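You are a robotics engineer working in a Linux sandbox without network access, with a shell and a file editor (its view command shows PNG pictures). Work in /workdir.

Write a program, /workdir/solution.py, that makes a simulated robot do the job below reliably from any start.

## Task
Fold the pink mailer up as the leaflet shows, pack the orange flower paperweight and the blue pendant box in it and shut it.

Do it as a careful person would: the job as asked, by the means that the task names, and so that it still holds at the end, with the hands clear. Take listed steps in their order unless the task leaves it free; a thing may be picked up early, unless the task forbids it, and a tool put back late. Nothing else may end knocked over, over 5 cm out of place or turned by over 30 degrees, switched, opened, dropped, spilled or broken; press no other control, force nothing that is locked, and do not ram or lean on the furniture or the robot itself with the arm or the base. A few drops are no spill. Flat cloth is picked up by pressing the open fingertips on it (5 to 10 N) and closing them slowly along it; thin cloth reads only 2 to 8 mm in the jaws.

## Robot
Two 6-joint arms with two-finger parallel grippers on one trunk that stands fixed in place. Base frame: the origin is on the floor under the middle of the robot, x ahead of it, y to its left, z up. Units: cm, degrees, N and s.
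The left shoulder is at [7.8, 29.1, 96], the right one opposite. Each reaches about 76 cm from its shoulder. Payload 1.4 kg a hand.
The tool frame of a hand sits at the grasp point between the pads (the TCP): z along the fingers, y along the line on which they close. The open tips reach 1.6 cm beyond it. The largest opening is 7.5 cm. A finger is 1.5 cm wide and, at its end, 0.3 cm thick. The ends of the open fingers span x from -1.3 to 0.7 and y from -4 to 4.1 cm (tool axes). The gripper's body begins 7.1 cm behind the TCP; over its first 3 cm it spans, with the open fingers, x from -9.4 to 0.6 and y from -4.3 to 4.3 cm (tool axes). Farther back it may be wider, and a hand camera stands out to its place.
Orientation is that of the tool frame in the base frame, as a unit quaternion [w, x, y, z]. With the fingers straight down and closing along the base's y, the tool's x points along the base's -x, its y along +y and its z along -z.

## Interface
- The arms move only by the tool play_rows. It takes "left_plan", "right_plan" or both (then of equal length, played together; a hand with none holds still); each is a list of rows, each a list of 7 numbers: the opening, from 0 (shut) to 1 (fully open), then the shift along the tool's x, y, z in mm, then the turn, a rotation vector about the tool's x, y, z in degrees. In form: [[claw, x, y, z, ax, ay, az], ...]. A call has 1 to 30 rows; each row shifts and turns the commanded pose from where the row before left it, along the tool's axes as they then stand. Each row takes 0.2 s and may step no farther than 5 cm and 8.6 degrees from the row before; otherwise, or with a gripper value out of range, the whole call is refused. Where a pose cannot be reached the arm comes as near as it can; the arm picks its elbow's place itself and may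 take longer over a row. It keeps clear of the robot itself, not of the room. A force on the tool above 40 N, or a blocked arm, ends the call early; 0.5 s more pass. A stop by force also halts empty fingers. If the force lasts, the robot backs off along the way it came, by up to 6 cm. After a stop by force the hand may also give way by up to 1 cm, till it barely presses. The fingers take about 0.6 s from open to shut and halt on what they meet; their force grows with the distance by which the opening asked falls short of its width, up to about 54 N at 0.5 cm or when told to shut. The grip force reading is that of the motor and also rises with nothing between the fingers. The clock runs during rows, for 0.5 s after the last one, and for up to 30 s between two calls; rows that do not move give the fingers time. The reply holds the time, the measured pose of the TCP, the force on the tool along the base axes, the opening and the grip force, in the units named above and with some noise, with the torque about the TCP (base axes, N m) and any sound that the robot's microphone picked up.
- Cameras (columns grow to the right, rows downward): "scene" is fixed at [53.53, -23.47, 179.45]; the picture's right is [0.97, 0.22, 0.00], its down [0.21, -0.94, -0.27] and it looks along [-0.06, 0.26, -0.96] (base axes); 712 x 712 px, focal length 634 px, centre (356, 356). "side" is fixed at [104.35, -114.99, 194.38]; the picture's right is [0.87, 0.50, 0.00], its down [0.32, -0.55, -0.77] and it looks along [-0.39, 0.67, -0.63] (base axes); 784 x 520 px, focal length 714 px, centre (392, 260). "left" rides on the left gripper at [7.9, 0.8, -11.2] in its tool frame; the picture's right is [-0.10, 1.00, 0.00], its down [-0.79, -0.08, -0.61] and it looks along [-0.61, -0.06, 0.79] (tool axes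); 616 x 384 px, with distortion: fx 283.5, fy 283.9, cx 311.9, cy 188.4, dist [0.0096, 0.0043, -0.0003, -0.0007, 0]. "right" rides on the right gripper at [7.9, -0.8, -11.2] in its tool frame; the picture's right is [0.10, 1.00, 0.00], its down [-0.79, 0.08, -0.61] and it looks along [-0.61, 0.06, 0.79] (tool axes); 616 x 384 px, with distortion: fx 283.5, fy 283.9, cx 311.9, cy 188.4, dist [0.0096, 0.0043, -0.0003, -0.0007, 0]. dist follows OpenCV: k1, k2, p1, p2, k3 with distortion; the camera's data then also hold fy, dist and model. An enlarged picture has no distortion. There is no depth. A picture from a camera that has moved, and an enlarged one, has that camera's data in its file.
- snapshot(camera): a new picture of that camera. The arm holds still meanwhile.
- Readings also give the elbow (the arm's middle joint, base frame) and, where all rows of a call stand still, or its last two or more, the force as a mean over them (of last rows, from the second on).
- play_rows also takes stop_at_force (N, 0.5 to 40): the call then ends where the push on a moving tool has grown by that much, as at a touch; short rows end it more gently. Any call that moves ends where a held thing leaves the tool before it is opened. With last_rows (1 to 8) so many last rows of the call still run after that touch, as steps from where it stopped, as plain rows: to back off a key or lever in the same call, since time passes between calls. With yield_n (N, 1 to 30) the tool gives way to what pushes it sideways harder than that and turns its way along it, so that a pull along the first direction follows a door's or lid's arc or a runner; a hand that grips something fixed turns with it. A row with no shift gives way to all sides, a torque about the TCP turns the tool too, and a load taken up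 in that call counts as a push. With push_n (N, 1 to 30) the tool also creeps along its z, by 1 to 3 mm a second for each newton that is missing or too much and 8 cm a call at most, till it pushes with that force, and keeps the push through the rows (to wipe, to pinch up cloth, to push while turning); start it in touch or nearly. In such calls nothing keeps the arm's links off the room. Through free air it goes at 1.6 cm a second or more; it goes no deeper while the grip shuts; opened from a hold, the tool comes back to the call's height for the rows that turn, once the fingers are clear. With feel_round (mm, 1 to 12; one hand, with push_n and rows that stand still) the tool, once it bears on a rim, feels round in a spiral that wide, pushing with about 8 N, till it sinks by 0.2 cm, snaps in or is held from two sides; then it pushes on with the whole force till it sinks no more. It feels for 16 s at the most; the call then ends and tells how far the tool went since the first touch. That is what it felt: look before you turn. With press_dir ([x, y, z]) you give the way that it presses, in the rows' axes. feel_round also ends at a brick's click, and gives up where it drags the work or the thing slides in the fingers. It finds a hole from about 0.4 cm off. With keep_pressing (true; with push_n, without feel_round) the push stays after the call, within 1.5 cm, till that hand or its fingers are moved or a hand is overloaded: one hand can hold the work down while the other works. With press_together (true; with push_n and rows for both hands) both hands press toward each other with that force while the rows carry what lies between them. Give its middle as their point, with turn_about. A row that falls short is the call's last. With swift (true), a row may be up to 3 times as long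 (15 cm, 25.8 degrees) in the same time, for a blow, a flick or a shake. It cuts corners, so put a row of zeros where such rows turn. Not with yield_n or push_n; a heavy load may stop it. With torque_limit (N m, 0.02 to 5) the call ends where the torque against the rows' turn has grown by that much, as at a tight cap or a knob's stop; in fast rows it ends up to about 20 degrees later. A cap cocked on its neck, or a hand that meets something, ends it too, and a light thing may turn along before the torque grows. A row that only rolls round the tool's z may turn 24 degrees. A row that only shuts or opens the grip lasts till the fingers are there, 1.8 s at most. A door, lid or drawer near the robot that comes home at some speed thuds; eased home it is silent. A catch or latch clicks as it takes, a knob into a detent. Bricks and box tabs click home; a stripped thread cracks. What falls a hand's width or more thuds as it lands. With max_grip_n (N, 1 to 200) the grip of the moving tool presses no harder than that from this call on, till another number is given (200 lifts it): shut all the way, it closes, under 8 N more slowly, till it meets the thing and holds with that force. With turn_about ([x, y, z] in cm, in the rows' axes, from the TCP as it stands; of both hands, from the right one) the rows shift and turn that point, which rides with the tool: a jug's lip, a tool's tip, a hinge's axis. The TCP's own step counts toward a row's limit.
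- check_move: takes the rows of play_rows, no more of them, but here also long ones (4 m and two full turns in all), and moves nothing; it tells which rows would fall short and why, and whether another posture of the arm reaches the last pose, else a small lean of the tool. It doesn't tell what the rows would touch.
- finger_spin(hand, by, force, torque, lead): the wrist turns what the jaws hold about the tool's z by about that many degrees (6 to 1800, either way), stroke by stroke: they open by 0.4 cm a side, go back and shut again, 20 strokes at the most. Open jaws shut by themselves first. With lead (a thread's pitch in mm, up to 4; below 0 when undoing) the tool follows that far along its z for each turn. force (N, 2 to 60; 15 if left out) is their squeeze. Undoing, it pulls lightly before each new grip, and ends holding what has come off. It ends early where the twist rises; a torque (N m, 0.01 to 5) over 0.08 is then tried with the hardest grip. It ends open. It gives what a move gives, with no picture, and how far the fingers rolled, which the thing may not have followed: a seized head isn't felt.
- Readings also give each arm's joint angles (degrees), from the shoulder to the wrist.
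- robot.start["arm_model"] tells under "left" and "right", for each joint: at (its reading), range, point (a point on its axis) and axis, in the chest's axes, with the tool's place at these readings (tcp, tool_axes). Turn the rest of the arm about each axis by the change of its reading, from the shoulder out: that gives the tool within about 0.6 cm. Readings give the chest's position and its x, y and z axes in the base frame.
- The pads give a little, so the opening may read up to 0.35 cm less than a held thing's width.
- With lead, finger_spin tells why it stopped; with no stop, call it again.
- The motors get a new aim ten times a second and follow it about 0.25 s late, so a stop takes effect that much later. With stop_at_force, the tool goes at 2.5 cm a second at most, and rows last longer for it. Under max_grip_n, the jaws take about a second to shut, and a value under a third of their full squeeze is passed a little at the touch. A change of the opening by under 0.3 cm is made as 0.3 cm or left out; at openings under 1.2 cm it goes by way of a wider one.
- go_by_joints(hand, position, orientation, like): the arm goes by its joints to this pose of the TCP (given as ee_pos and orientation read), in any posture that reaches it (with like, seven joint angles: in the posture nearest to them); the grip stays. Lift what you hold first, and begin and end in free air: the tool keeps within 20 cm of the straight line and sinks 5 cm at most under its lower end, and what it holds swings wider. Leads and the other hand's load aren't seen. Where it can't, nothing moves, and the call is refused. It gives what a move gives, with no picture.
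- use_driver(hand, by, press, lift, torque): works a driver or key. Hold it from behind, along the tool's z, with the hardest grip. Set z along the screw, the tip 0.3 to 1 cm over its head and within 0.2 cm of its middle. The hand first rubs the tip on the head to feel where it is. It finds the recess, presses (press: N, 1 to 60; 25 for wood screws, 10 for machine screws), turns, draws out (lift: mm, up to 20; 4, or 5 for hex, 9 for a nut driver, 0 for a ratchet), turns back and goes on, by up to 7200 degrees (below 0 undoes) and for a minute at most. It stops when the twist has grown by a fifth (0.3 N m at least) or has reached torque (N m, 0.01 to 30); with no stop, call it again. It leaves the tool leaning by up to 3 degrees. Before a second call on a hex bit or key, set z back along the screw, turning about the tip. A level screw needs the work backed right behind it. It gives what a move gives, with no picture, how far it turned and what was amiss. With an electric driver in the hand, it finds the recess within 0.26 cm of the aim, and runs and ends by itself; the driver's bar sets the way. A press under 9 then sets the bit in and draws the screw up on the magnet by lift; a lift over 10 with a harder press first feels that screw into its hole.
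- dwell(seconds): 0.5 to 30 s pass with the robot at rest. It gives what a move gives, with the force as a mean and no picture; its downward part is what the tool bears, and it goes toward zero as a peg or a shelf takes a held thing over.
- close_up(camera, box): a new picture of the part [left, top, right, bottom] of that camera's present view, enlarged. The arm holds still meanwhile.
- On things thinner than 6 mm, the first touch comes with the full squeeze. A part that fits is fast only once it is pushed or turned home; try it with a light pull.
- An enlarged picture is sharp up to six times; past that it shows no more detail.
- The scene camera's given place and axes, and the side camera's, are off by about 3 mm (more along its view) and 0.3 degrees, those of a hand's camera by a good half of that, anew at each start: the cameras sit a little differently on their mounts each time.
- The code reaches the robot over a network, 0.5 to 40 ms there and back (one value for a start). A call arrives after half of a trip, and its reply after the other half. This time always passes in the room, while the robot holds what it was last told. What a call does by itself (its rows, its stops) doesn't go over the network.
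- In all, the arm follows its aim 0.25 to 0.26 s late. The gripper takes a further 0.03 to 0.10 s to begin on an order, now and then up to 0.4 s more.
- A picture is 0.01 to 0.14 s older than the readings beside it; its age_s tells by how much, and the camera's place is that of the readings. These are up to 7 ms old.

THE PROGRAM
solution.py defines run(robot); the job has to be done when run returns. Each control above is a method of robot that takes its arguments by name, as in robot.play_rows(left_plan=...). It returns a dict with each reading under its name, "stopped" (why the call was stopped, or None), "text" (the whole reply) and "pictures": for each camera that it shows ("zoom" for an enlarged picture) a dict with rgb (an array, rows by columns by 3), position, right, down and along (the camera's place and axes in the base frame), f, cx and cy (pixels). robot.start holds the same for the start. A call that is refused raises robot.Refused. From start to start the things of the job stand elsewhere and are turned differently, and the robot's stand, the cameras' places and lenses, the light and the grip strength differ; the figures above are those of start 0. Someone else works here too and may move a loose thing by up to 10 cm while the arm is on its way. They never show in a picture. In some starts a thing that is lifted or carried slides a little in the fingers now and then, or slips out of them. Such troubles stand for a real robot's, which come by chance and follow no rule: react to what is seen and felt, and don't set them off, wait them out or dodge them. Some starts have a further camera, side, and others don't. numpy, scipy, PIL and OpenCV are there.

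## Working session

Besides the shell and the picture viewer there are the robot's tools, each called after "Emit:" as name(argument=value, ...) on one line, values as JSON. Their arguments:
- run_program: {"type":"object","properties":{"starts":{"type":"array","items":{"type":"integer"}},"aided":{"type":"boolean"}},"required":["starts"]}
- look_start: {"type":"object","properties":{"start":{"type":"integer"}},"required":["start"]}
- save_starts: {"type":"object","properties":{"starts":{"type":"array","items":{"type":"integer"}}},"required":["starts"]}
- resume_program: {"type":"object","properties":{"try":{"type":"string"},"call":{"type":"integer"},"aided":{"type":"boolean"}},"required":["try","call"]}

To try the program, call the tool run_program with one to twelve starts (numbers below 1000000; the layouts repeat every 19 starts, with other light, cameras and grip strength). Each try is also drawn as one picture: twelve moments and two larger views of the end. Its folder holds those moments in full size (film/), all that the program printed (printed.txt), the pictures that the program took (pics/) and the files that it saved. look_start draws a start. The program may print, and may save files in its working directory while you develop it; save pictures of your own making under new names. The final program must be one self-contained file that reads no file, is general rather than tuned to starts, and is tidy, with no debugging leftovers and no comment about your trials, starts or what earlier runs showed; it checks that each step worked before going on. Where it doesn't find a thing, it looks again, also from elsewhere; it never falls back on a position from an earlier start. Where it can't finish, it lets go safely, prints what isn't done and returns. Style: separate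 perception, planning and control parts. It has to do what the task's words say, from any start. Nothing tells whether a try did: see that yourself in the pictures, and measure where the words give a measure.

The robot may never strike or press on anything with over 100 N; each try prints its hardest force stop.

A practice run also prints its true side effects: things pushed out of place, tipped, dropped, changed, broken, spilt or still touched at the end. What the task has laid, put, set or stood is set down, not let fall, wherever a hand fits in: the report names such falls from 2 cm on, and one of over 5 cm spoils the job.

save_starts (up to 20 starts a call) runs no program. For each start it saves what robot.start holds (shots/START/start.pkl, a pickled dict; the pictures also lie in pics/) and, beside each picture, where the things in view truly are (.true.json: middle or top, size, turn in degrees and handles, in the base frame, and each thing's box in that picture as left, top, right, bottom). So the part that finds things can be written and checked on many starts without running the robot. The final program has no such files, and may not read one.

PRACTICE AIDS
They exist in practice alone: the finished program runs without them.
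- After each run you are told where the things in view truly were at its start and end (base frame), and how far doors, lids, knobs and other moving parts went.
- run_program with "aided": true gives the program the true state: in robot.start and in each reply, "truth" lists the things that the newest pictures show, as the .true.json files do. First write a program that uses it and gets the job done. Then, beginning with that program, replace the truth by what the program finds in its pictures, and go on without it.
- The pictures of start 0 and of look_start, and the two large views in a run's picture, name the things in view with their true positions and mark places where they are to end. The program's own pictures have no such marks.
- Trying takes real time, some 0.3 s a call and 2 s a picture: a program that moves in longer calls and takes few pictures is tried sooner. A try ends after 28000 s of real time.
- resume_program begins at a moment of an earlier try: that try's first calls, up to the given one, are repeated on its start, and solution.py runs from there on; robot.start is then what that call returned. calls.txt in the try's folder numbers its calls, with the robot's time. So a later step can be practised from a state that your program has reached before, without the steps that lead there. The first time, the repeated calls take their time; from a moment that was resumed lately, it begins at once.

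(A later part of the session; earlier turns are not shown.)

```bash
cd /workdir && wc -l src/* && cat b4.sh
```

```text
   203 src/a_geom.py
   120 src/b_eyes.py
    96 src/b_model.py
   281 src/b_sight.py
   111 src/b_things.py
   253 src/c_plan.py
   216 src/d_ctrl.py
    15 src/dev1.py
    44 src/dev2.py
    55 src/dev3.py
    95 src/dev4.py
    30 src/e1.py
    23 src/e10.py
     9 src/e11.py
    20 src/e12.py
     9 src/e13.py
    27 src/e14.py
    20 src/e15.py
    10 src/e16.py
    14 src/e17.py
    10 src/e18.py
     8 src/e19.py
    25 src/e2.py
    11 src/e20.py
    11 src/e21.py
     7 src/e22.py
     9 src/e23.py
     7 src/e24.py
     5 src/e25.py
     6 src/e26.py
     4 src/e27.py
     9 src/e28.py
     4 src/e29.py
    18 src/e3.py
    22 src/e30.py
    10 src/e31.py
    28 src/e32.py
    32 src/e33.py
    39 src/e34.py
    46 src/e35.py
    44 src/e36.py
    25 src/e4.py
     7 src/e40.py
     6 src/e41.py
    10 src/e42.py
     4 src/e43.py
     4 src/e44.py
    24 src/e5.py
    16 src/e6.py
     8 src/e7.py
    26 src/e8.py
     6 src/e9.py
   197 src/e_move.py
   130 src/e_order.py
   474 src/e_steps.py
   108 src/extra1.py
   371 src/f_skills.py
   299 src/g_job.py
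    26 src/kin0.py
    46 src/lib0.py
   117 src/lib1.py
   385 src/old_e_steps_paddle.txt
   505 src/x_lab.py
  4800 total
#!/bin/bash
# b4.sh 'python lines' [run call]...   dev build of the whole job
cd /workdir
lines="$1"; shift
( cat src/{a_geom,b_model,b_sight,b_things,b_eyes,c_plan,e_steps,e_move,e_order,d_ctrl,f_skills,g_job}.py
if [ "$lines" != final ]; then cat src/dev2.py src/dev4.py; echo "$lines"; echo "STATE=None; STATES=[]"
while [ -n "$1" ]; do echo "STATES.append('$(base64 -w0 runs/$1/mark_$2.pkl)')"; grep "MARK $2 " runs/$1/printed.txt >&2; shift; shift; done; fi ) > solution.py
python3 -c "import ast;ast.parse(open('solution.py').read())"; python3 -m pyflakes solution.py 2>/dev/null | head
```

```bash
cd /workdir && cat src/e_steps*
```

```text
# ============================================================================ planning: ways to touch and hold

FRONT, BACK, LID, TUCK = "front wall", "back wall", "lid", "tuck flap"
RIGID = 1000  # how steady a hand has to be that has hold of card
BOTH_FINGERS, FLARE = np.r_[FINGER_BALLS, FINGER_BALLS * [1, -1, 1, 1]], 30


def angle_between(a, b):
    return np.degrees(np.arccos(np.clip((a * b).sum(-1), -1, 1)))


def beyond(x, limit, width):
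    return (np.maximum(x - limit, 0) / width) ** 2


def rise(R, way):
    """The angle by which a hand, from its tips to its wrist, runs along a way."""
    return 90 - angle_between(-R[..., 2], way)


def wedge(R, way):
    """The same for whichever of the fingers' two edges runs along it less: the straight one, or the one that flares."""
    return np.minimum(rise(R, way), 90 - angle_between(-R[..., 2] * cos(FLARE) - R[..., 0] * sin(FLARE), way) + 4)


def whichever(R):
    return np.zeros(len(R))


def upright(width):
    return lambda R: (angle_between(-R[..., 2], Z) / width) ** 2


def with_jaws(closing, pointing):
    """Both attitudes in which the jaws close along one way and point along another."""
    return np.array([np.c_[np.cross(y, pointing), y, pointing] for y in (closing, -closing)])


def swung(attitudes, axis, angles):
    return (turn(axis, np.array(angles))[:, None] @ attitudes).reshape(-1, 3, 3)


PRESS_GAP, PINCH_GAP = 5.0, 3.4
LEVEL_JAWS = swung(swung(FINGERS_DOWN, Y, range(-56, 57, 8)), Z, range(0, 360, 15))


def on_face(point, normal, gap=0.0):
    return lambda R: point + normal * (gap + tip_reach(R, normal))[..., None]


def outward(panel):
    """+1 for a panel of the right side, -1 for one of the left."""
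    return 1 if panel.startswith("right") else -1


def side_flap(side):
    return side + " outer wall", side + " wall top", side + " inner wall"


def pushing(mailer, panel, u, v, also=()):
    """The station at which shut fingertips push on a panel's outer face."""
    origin, axes = mailer.frames()[panel]
    point, normal, sides = mailer.on(panel, u, v), -axes[:, 2], PANEL_SIDES[panel]

    def stand_off(R):
        local = (point + BOTH_FINGERS[:, :3] @ transpose(R) - origin) @ axes
        beside = np.maximum((local[..., :2] @ sides[:, :2].T + sides[:, 2]).max(-1), 0)
        bulge = BOTH_FINGERS[:, 3] ** 2 - beside**2
        return np.maximum(tip_reach(R, normal), np.where(bulge > 0, np.sqrt(np.abs(bulge)) + local[..., 2], -9).max(-1))

    def liking(R):
        return ((stand_off(R) - tip_reach(R, normal)) / 0.9) ** 2 + beyond(-rise(R, normal), -8, 25) + upright(55)(R)

    place = lambda R: point + normal * (CARD / 2 + stand_off(R))[..., None]
    return Station(place, liking, mailer=mailer, touching=(panel, *also))


def round_the_edge(first, panel):
    """Stations that lead from beyond a panel's free edge to behind it."""
    axes = first.mailer.frames()[panel][1]
    behind, past = -1.1 * axes[:, 2], 2.5 * axes @ PANELS[panel][2]
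    station = lambda shift, back, touching: Station(
        lambda R: first.place(R) + shift - back * R[..., 2], first.liking, mailer=first.mailer, touching=touching, steady=20, attitudes=first.attitudes)
    return [station(behind + past, 3, ()), station(behind + past, 0, ()), station(behind, 0, (panel,))]


def under_the_edge(mailer, panel, spots, liking, attitudes=None):
    """Stations that slide shut fingertips under a raised edge, clear of the table, on which they would jam."""
    return [Station(on_face(mailer.at(u, v), Z, height), liking, touching=(panel,), steady=20, attitudes=attitudes)
            for (u, v), height in zip(spots, (2.5, 0.5, 0.5))]


class Hold:
    """A way for the helping hand to keep the mailer in place: it presses with a force, or pinches."""

    def __init__(self, stations, attitudes=None, press=3.0, pinch=0.0, thickness=CARD):
        self.stations, self.attitudes, self.press, self.pinch, self.thickness = stations, attitudes, press, pinch, thickness


def pressing_base(mailer, spots, states, front=-HALF_DEPTH):
    """The holds that press on the base, behind a line, with both tips of the open jaws, so that it can't turn either."""
    holds = []
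    for u, v in spots:
        fits = lambda R, v=v: beyond(np.abs(R[..., 1] @ mailer.way(0, PRESS_GAP / 2)), v - front, 0.15)
        above = Station(on_face(mailer.at(u, v, 2.5), Z, CARD), lambda R, fits=fits: upright(38)(R) + fits(R), PRESS_GAP, touching=("base",))
        down = [Station(on_face(mailer.at(u, v), Z, CARD), upright(38 * len(states)), PRESS_GAP, state, ("base",), steady=30) for state in states]
        holds.append(Hold([above, *down], mailer.axes @ LEVEL_JAWS, press=19))
    return holds


def pinching(mailer, panel, spots, states, press=3.0):
    normal, pointing = mailer.facing(panel), -mailer.frames()[panel][1] @ PANELS[panel][2]
    attitudes = swung(with_jaws(normal, pointing), normal, range(-60, 61, 10))
    holds, touching = [], (panel,)
    for spot in spots:
        point = mailer.on(panel, *spot)
        stations = [Station(point - 4.5 * pointing, upright(30), PINCH_GAP, mailer),
                    Station(point, whichever, PINCH_GAP, mailer, touching, steady=30)]
        stations += [Station(point, whichever, CARD, state, touching, steady=30) for state in states]
        holds.append(Hold(stations, attitudes, press, pinch=25))
    return holds


def holding_blank(mailer, s, states):
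    """The holds that keep the blank down from its right (+1) or left side, once the front wall stands."""
    return pressing_base(mailer, [(s * u, 0) for u in (1, 4)], states) + pinching(mailer, FRONT, [(s * u, -8.2) for u in (3, 5.5, -3)], states, 9)


def pinching_side(mailer, side, states):
    """The holds that pinch a finished side wall from above."""
    across, touching, holds = mailer.way(1, 0), (*side_flap(side), side + " front ear", side + " back ear"), []
    attitudes = swung(with_jaws(across, -Z), across, range(-30, 61, 5))
    for v in (-1.5, 1):
        point = mailer.at(outward(side) * 8.45, v, 3.2)
        stations = [Station(point + 4.5 * Z, upright(40), PINCH_GAP + 0.5, mailer),
                    Station(point, whichever, PINCH_GAP + 0.5, mailer, touching, steady=30)]
        stations += [Station(point, whichever, 1, state, touching, steady=30) for state in states]
        holds.append(Hold(stations, attitudes, press=8, pinch=15, thickness=1))
    return holds


class Plan:
    """The poses of the working hand for one step, and of the helping hand if there is one."""

    def __init__(self, cost, hand, poses, hold=None, hold_poses=None):
        self.cost, self.hand, self.poses, self.hold, self.hold_poses = cost, hand, poses, hold, hold_poses


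RESTING = {hand: arm_balls(hand, REST, 0) for hand in SIDE}


def plan_alone(scene, hand, stations, attitudes=None):
    cost, poses, _ = Course(scene, hand, stations, attitudes).best(RESTING[OTHER[hand]], REST)
    return Plan(cost, hand, poses)


def plan_with_help(scene, hand, stations, holds, attitudes=None):
    work = Course(scene, hand, stations, attitudes)
    cost, poses, free = work.best()
    plans = [Plan(cost + 300, hand, poses)]
    push = max((station.strain[:3] * [1, 1, 0] for station in stations), key=np.linalg.norm)
    for rank, hold in enumerate(holds):
        if cost + rank + 3 < min(cheapest(plans).cost, RISKY):
            *first, last = hold.stations
            pressing = [last.straining(force - hold.press * Z * (not last.load.any())) for force in (0 * push, -push)]
            helper = Course(scene, OTHER[hand], first + pressing, hold.attitudes)
            balls = helper.best(free[::max(1, len(free) // 4)], REST)[2]
            work_cost, poses, balls = work.best(balls[-2:], REST)
            hold_cost, hold_poses, _ = helper.best(balls, REST)
            plans.append(Plan(work_cost + hold_cost + rank, hand, poses, hold, hold_poses[:-1]))
    return cheapest(plans)


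def cheapest(plans):
    return min(plans, key=lambda plan: plan.cost)


# ============================================================================ planning: the steps

SPRING_BACK = 0.6  # the share of a fold that stays
STRADDLE_GAP, STRADDLE_PRESS = 7.4, 25
PROPPED = 85  # the back wall's angle at which its ear fits under a side wall's top, and its wing is clear of it
SNUG = 89  # the one at which the ear lies quite level
CREASED, ROLLED = (52, 55, 36), (90, 80, 100)  # the folds of a side flap
TABLE_FRICTION = 0.3
FREE_EDGES = {FRONT: [(3, -10.37), (-3, -10.37)], "inner wall": [(19.88, -2.4), (19.88, 2.4)], "back ear": [(13.22, 7.3)]}


def plan_lift_edge(scene, panel, roll):
    """One fingertip stands behind a flat panel's crease, the other at its edge; the hand then rolls over the first."""
    mailer = scene.mailer
    out = mailer.axes @ PANELS[panel][2]
    along = np.cross(out, Z)
    attitudes = swung(with_jaws(out, -Z), out, range(-30, 31, 6))
    plans = []
    for u, v in FREE_EDGES[panel.replace("left ", "").replace("right ", "")]:
        foot = mailer.at(u * PANELS[panel][2][0] or u, v, CARD) - out * (STRADDLE_GAP - 0.8)

        def place(height, foot=foot):
            return lambda R: foot + R[..., 1] * np.sign(R[..., 1] @ out)[..., None] * STRADDLE_GAP / 2 + Z * (height + 0.55 * np.abs(R[..., 2, :1]))

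        stations = [Station(place(height), lambda R: (R[..., 2, 0] / 0.3) ** 2, STRADDLE_GAP, touching=tuple(PANELS), steady=60, turned=turn(along, angle))
                    for height, angle in ((2.5, -2.5), (0, -2.5), (0, roll / 2), (0, roll), (3, roll))]
        down = -STRADDLE_PRESS * Z
        stations[1:4] = [station.straining(np.r_[down, share * np.cross(-out * STRADDLE_GAP / 2, down)]) for station, share in zip(stations[1:4], (0.5, 0.9, 0.8))]
        for hand in SIDE:
            plans.append(plan_alone(scene, hand, stations, attitudes))
            plans[-1].foot, plans[-1].along, plans[-1].roll = foot, along, roll
    return cheapest(plans)


def fold_angles(start, top, step):
    return np.linspace(start, top, int(np.ceil((top - start) / step)) + 1)


def as_sweep(plan, mailer, panel, angles, force, limits):
    """Marks a plan as one whose last poses push a panel through these angles: with that force at first, and up to the limits."""
    plan.panel, plan.angles, plan.force = panel, angles, force
    plan.pushes = [limit * mailer.folded({panel: angle}).facing(panel) for angle, limit in zip(angles, limits)]
    return plan


def plan_front_wall(scene, top):
    mailer = scene.mailer
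    out, start = mailer.way(0, -1), mailer.folds[FRONT]
    angles = np.r_[fold_angles(start + 10, 125, 23), fold_angles(125, top, 12)[1:]]
    low = lambda R: beyond(-wedge(R, out), -38, 5) + upright(60)(R) + (R[..., 0] @ out / 0.6) ** 2
    plans = []
    for hand, s in SIDE.items():
        u, stations = -2.7 * s, []
        for angle in angles:
            state = mailer.folded({FRONT: angle})
            normal = -state.facing(FRONT)
            way, least = (out, 14) if angle < 100 else (normal, 12)
            liking = low if angle < 50 else lambda R, way=way, least=least: beyond(-wedge(R, way), -least, 8) + upright(50)(R)
            seen = state.folded({FRONT: angle + 25}) if angle < 100 else state
            spot = state.on(FRONT, u, -np.interp(angle, [45, 80, 115, 145], [9.25, 8.8, 8.8, 9.2]))
            station = Station(on_face(spot, normal, CARD / 2), liking, mailer=seen, touching=(FRONT,))
            stations.append(station.straining(-normal * np.interp(angle, [130, 150], [7.5, 14])))
        entry = under_the_edge(mailer, FRONT, [(u, -12.5), (u, -11.8), (u, -9.4)], low)
        if start > 40:
            entry = round_the_edge(pushing(mailer, FRONT, u, -9.3), FRONT)
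        holds = pressing_base(mailer, [(s * a, 2.8) for a in (-0.5, 1.5, 3.5)], [mailer, mailer.folded({FRONT: top})], front=0.9)
        plans.append(plan_with_help(scene, hand, entry + stations, holds))
    return as_sweep(cheapest(plans), mailer, FRONT, angles, 3, np.interp(angles, [90, 125], [6, 16]))


def about_back_crease(mailer, angle):
    return turn(mailer.way(1, 0), angle - mailer.folds[BACK])


def ear_stroke(mailer, ear, top):
    """Stations at which the open jaws slide onto an ear that is a little raised, and turn the back wall up by it."""
    s, slant = outward(ear), 48
    held, wall = mailer.folded({ear: slant}), mailer.frames()[BACK][1]
    gap = np.clip((4.73 * sin(min(mailer.folds[ear], slant)) + 0.8) / cos(slant), 2.6, 4.5)
    depth = (0.2 + gap / 2 * cos(slant)) / sin(slant)
    grip = lambda state: state.on(ear, s * (EAR_U + depth), 7.4)
    normal, touching, out = held.facing(ear), (ear, BACK), wall @ [s, 0, 0]
    attitudes = swung(with_jaws(normal, -held.frames()[ear][1] @ [s, 0, 0]), normal, range(-50, 51, 5))
    stations = [Station(grip(held) + shift, whichever, gap, state, touching, steady=steady, attitudes=attitudes)
                for shift, state, steady in ((4.3 * out + 2.5 * wall[:, 2], mailer, 0), (3.9 * out, mailer, 50), (0, held, 50))]
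    for angle in fold_angles(mailer.folds[BACK], top, 16)[1:]:
        state = held.folded({BACK: angle})
        stations.append(Station(grip(state), upright(120), CARD, state, touching, -3 * Z, 50, about_back_crease(mailer, angle), attitudes))
    return stations


def plan_back_wall(scene, ear, top=88):
    """The wrist needs two strokes for it; the base is held all the while, since it would tip up between them."""
    states = [scene.mailer] + [scene.mailer.folded({BACK: 21, ear: 26})] * int(scene.mailer.folds[BACK] < 14)
    strokes = [ear_stroke(state, ear, angle) for state, angle in zip(states, (52, top)[-len(states):])]
    stations = sum(strokes, [])
    holds = holding_blank(scene.mailer, -outward(ear), [station.mailer for station in stations[::3] + stations[-1:]])
    plan = plan_with_help(scene, ear.split()[0], stations, holds)
    plan.strokes = list(zip(states, (plan.poses[:len(strokes[0])], plan.poses[len(strokes[0]):])))
    plan.cost += 3 * (88 - top)
    return cheapest([plan, plan_back_wall(scene, ear, top - 8)]) if plan.cost > FAIR and plan.hold and top == 88 else plan


def plan_ear(scene, ear, top):
    mailer, s, is_front = scene.mailer, outward(ear), "front" in ear
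    if is_front:  # the ear would jam on the base if its wall tipped inward
        mailer = mailer.folded({FRONT: 86})
        holds = pinching(mailer, FRONT, [(-s * u, -8.2) for u in (3, 5.5)], [mailer])
    else:
        holds = holding_blank(mailer, -s, [mailer])
    angles = np.r_[mailer.folds[ear], fold_angles(mailer.folds[ear] + 10, top, 27)]
    wall = mailer.folds[PANELS[ear][0]]
    first = np.clip((1.1 + 1.9 * cos(wall)) / max(sin(wall), 0.1), 2.4, 4)  # keeps the fingertips off the table
    heights = np.interp(angles, [0, 60, 150], [first, 2.4, 1.6])
    stations = [pushing(mailer.folded({ear: angle}), ear, s * min(13 - 0.4 * height, 12), (-1 if is_front else 1) * (HALF_DEPTH + height))
                for angle, height in zip(angles, heights)]
    strained = [station.straining(3.5 * station.mailer.facing(ear)) for station in stations[1:]]
    plan = plan_with_help(scene, ear.split()[0], round_the_edge(stations[0], ear) + strained, holds)
    return as_sweep(plan, mailer, ear, angles[1:], 1, np.full(len(angles) - 1, 9))


def propping(mailer, ear, states):
    """The hold that pinches a folded back ear and turns the back wall upright by it."""
    mailer, s, start = mailer.folded({ear: 90}), outward(ear), mailer.folds[BACK]
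    grip = lambda angle: mailer.folded({BACK: angle}).on(ear, s * 11.1, 7.6)
    touching, across = (ear, ear.replace("back", "front")), mailer.way(1, 0)
    stations = [Station(lambda R: grip(start) - 4.5 * R[..., 2], whichever, 3, mailer, touching), Station(grip(start), whichever, 3, mailer, touching, steady=50)]
    steps = [(angle, force, mailer.folded({BACK: angle})) for angle, force in zip(np.linspace(start, PROPPED, 4)[1:], (6, 11, 13))]
    for angle, force, state in steps + [(SNUG, 13, states[-1])] + [(PROPPED, 13, state) for state in states]:
        stations.append(Station(grip(angle), whichever, CARD, state, touching, -force * Z, RIGID, about_back_crease(mailer, angle)))
    for station in stations[:4]:
        station.alone = True
    return Hold(stations, swung(with_jaws(across, -Z), across, range(-20, 31, 2)), press=2, pinch=28)


def crease_top_stations(mailer, side):
    """Shut fingers raise a side flap from under its edge, and end lying across the top of its outer wall."""
    s, (outer, top, inner), v = outward(side), side_flap(side), -1
    out = mailer.way(s, 0)
    touching = (outer, top, inner, side + " front ear", side + " back ear")
    leaning = lambda lean: swung(swung(with_jaws(out, -Z), np.cross(Z, out), [lean]), Z, range(-36, 37, 6))
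    liking = lambda R: (R[..., 0] @ out / 0.4) ** 2
    station = lambda place, lean, state: Station(place, liking, 0, state, touching, steady=3, attitudes=leaning(lean))
    stations = [station(mailer.at(s * u, v, height), 42, mailer) for u, height in ((21.3, 2.7), (21, 0.7), (18.6, 0.7))]
    for folds, reach, lean in (((12, 8, 36), 2.8, 45), ((32, 8, 38), 2.7, 55), ((55, 8, 36), 2.6, 65), ((78, 7, 33), 2.6, 75), ((90, 10, 45), 2.4, 80), ((90, 12, 58), 2.2, 83)):
        state = mailer.folded(dict(zip((outer, top, inner), folds)))
        stations.append(station(on_face(state.on(inner, s * (INNER_U + reach), v), -state.facing(inner), CARD / 2), lean, state))
    stations.append(station(mailer.at(s * 7.1, v, 6.6), 83, mailer.folded({outer: 90, top: 17, inner: 75})).straining(-28 * Z - 9 * out))
    stations.append(station(mailer.at(s * 6.8, v, 5.9), 80, mailer.folded({outer: 90, top: 90, inner: 40})).straining(-26 * Z - 3 * out))
    return stations


def roll_stations(mailer, side):
    """Open jaws take a creased side flap between them, stand its outer wall up and swing its inner wall down."""
    s, (outer, top, inner) = outward(side), side_flap(side)
    out = mailer.way(s, 0)
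    touching = (outer, top, inner, side + " front ear", side + " back ear")
    forward_leans = swung(with_jaws(out, -Z), mailer.way(1, 0), range(0, 45, 3))
    inward = lambda tilt: Z * sin(tilt) - out * cos(tilt)

    def station(place, tilt, gap, state, load):
        return Station(place, lambda R: (R[..., 2, 0] / 0.9) ** 2, gap, state, touching, load, 3, turn(np.cross(Z, out), tilt), forward_leans)

    stations, start = [], mailer.folds[outer]
    for angle, reach, spare, force, tilt in ((start, 7.5, 0.9, 0, 38), (start, 3.8, 0.8, 0, 38), (start / 2 + 45, 3.8, 0, 2, 41), (90, 3.9, 0, 3.5, 44)):
        state = mailer.folded({outer: angle})
        outer_tip = state.on(outer, s * (WALL_U + reach), 0, -CARD / 2 - spare)
        stations.append(station(outer_tip + inward(tilt) * FULL_GAP / 2, tilt, FULL_GAP, state, force * state.facing(outer)))
    stations.append(station(outer_tip + inward(42) * 2.9, 42, 5.8, state, force * state.facing(outer)))
    for swing, reach, tilt in ((88, 3.8, 32), (115, 3.7, 20), (135, 3.6, 10), (150, 3.5, 4), (163, 3.4, 0)):
        state = mailer.folded({outer: 90, top: 0.55 * swing, inner: 0.45 * swing})
        inner_tip = state.on(inner, s * (INNER_U + reach), 0, -CARD)
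        gap = (WALL_U + CARD / 2 - (inner_tip - mailer.origin) @ out) / cos(tilt)
        stations.append(station(inner_tip - inward(tilt) * gap / 2, tilt, gap, state, -3 * out - 1.5 * Z))
    return stations + [station(mailer.at(s * 8.4, 0, 2.4), -5, 1.5, mailer.folded(dict(zip(side_flap(side), ROLLED))), -1.5 * out)]


def plan_side(scene, side):
    """Creases a side flap's top unless that is done, and rolls the flap in."""
    outer, top, inner = side_flap(side)
    s, mailer = outward(side), scene.mailer
    standing = mailer.folded({BACK: PROPPED + 2})
    first = crease_top_stations(standing, side) if mailer.folds[top] < 30 else []
    second = roll_stations(standing.folded(dict(zip(side_flap(side), CREASED))) if first else standing, side)
    second[0].steady = 0
    states = [second[k].mailer for k in (3, 6, 8)]
    propped = mailer.folds[OTHER[side] + " outer wall"] < 80
    holds = [propping(mailer, OTHER[side] + " back ear", states)] if propped else pinching_side(mailer, OTHER[side], states)
    plan = plan_with_help(scene, side, first + second, holds)
    plan.propped = propped
    plan.creasing, plan.rolling, last = plan.poses[:len(first)], plan.poses[len(first):-1], plan.poses[-1]
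    plan.rocking = [Pose(last.tip - mailer.way(s * shift, 0), turn(mailer.way(0, s), tilt) @ last.R, 0, last.load) for shift, tilt in ((0, 7), (0.4, -7))]
    return plan


def holding_tray(mailer, hand, states):
    """The holds by which a hand keeps the finished tray in place."""
    s = outward(hand)
    return pinching(mailer, FRONT, [(s * u, -8.2) for u in (3, -3, 5.5)], states) + pinching_side(mailer, hand, states)


def plan_turn(scene, hand, panel, spot, leans, top):
    """The jaws pinch a standing flap and turn it about its crease."""
    mailer = scene.mailer
    axes = mailer.frames()[panel][1]
    attitudes = swung(with_jaws(axes[:, 2], -axes @ PANELS[panel][2]), axes[:, 2], leans)
    point, touching = mailer.on(panel, *spot), (panel,)
    stations = [Station(lambda R: point - 4.5 * R[..., 2], whichever, 3.5, touching=touching), Station(point, whichever, 3.5, touching=touching, steady=50)]
    angles = fold_angles(mailer.folds[panel], top, 19)[1:]
    for state in [mailer.folded({panel: angle}) for angle in angles]:
        stations.append(Station(state.on(panel, *spot), upright(150), CARD, state, touching, steady=50, turned=state.frames()[panel][1] @ axes.T))
    plan = plan_with_help(scene, hand, stations, holding_tray(mailer, OTHER[hand], [station.mailer for station in stations[2:]]), attitudes)
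    plan.panel, plan.angles = panel, angles
    return plan


def plan_turn_wing(scene, wing, top):
    s = outward(wing)
    return plan_turn(scene, wing.split()[0], wing, (s * (WING_U + 2.7), 16.3), s * np.arange(45, 81, 5), top)


def plan_turn_tuck_flap(scene, top):
    return cheapest(plan_turn(scene, hand, TUCK, (outward(hand) * 4.5, TUCK_V + 2.3), -outward(hand) * np.arange(0, 91, 10), top) for hand in SIDE)


def astride_lid(mailer, flap, stroke):
    """Stations at which one finger is behind the lid and the other before it, on a flap.

    The stroke lists (u, v, the lid's fold, the flap's fold, the fingers' room before and behind the lid, their push).
    """
    stations = []
    for u, v, lid, fold, ahead, behind, push in stroke:
        state, turned = mailer.folded({LID: lid, flap: fold}), turn(mailer.way(1, 0), lid - mailer.folds[LID])
        stations.append(Station(state.on(LID, u, v, (ahead - behind) / 2), upright(70), ahead + behind, state, (flap, LID, TUCK), push, 50, turned))
    return stations


def along_lid(mailer, leans):
    axes = mailer.frames()[LID][1]
    return swung(with_jaws(axes[:, 2], -axes[:, 1]), axes[:, 2], leans)


def plan_squeeze_wing(scene, wing):
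    """The jaws wipe a half folded wing toward the lid and shut on both."""
    mailer, s, hand = scene.mailer, outward(wing), wing.split()[0]
    inward, start = mailer.way(-s, 0), mailer.folds[wing]
    stations = astride_lid(mailer, wing, [(s * u, v, mailer.folds[LID], fold, ahead, behind, force * inward) for u, v, fold, ahead, behind, force in (
        (13.5, 18.5, start, 2.4, 1.6, 0), (12.2, 16.3, start, 2.4, 1.6, 0), (8.4, 16.3, 90, 2.4, 1.1, 3), (6.6, 16.3, 122, 2.6, 0.6, 3.5),
        (5.1, 16.3, 135, 2.7, 0.4, 3), (5.1, 16.3, 150, 2.1, 0.15, 1), (5.1, 16.3, 90, 5.2, 2.3, 0), (11, 22, 90, 5.2, 2.3, 0))])
    attitudes = along_lid(mailer, s * np.arange(-55, -14, 5))
    leading = np.maximum(-attitudes[..., 2] @ inward, -(attitudes[..., 2] * cos(40) + attitudes[..., 0] * sin(40)) @ inward)
    plan = plan_with_help(scene, hand, stations, holding_tray(mailer, OTHER[hand], [stations[3].mailer]), attitudes[leading < 0.1])
    plan.shut, plan.held = 5, 5
    return plan


def plan_squeeze_tuck_flap(scene, tipped=None):
    """The jaws wipe the half folded tuck flap toward the lid and shut on both; then they may tip the lid forward."""
    mailer = scene.mailer
    lid = rest = mailer.folds[LID]
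    along = -mailer.frames()[LID][1][:, 1]
    slanting = np.interp(mailer.folds[TUCK], (45, 70), (1.1, 2.6))  # keeps the finger from missing a steep flap's edge
    stroke = [(0, TUCK_V + above, lid, fold, ahead, behind, force * along) for above, fold, ahead, behind, force in (
        (5, mailer.folds[TUCK], slanting, 5.5 - slanting, 0), (2, 62, 2.6, 2.9, 2), (0.1, 92, 3.2, 2.3, 6), (-1.5, 118, 2.9, 1.7, 6),
        (-2.8, 130, 3.0, 0.6, 5), (-4, 136, 3.3, 0.3, 3), (-4, 136, 3.3, 0.2, 2))]
    if tipped:
        stroke += [(0, TUCK_V - 4, angle, 136, 3.3, 0.2, -3 * Z) for angle in np.linspace(lid, tipped, 5)[1:]]
        rest = max(SPRING_BACK * tipped, lid)
    held = len(stroke) - 1
    stroke += [(0, TUCK_V + above, rest, fold, ahead, behind, NO_LOAD) for above, fold, ahead, behind in (
        (-4, 136, 3.3, 0.2), (-3.3, 90, 5.4, 1.1), (2, 84, 5.4, 1.1))]
    stations, attitudes = astride_lid(mailer, TUCK, stroke), along_lid(mailer, range(-35, 36, 5))
    states = [station.mailer for station in stations[:5:2]]
    plan = cheapest(plan_alone(scene, hand, stations, attitudes) if tipped else
                    plan_with_help(scene, hand, stations, holding_tray(mailer, OTHER[hand], states), attitudes) for hand in SIDE)
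    plan.shut, plan.held = 6, held
    return plan


def plan_shut(scene):
    """One fingertip presses the lid down while the other keeps the tuck flap in, till that is behind the front wall."""
    mailer, across = scene.mailer, scene.mailer.way(1, 0)
    start, stations = mailer.folds[LID], []
    stroke = [(start, 0, 7.4, 5, 0), (start, 0, 7.4, 0, 0)]
    if start < 77:
        tucking = (50, 0, 7.4, 2), (50, 0, 5.5, 2), (51, 0, 4.3, 3), (52, 1, 3.3, 3), (64, 10, 3.4, 4), (77, 15, 3.6, 5)
        least_lean, least_gap = np.interp(start, (52, 64, 77), (0, 10, 15)), np.interp(start, (52, 77), (3.3, 3.6))
        stroke += [(angle, max(lean, least_lean), max(gap, least_gap), 0, force) for angle, lean, gap, force in tucking]
    for angle, lean, gap, above, force in stroke + [(82, 5, 4.6, 0, 5), (90, -3, 4.7, 0, 6), (90, -3, 7.4, 4, 0)]:
        state, turned = mailer.folded({LID: max(angle, start)}), turn(across, lean)
        place = state.on(LID, 0, TUCK_V - 3.7, -CARD / 2) + turned @ mailer.way(0, -gap / 2) + above * Z
        stations.append(Station(place, upright(70), gap, state, (LID, TUCK, FRONT), -force * Z, 50, turned))
    stations[-2] = stations[-2].straining(-13 * Z)
    attitudes = swung(with_jaws(mailer.way(0, 1), -Z), mailer.way(0, 1), range(-24, 25, 6))
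    return cheapest(plan_alone(scene, hand, stations, attitudes) for hand in SIDE)
```

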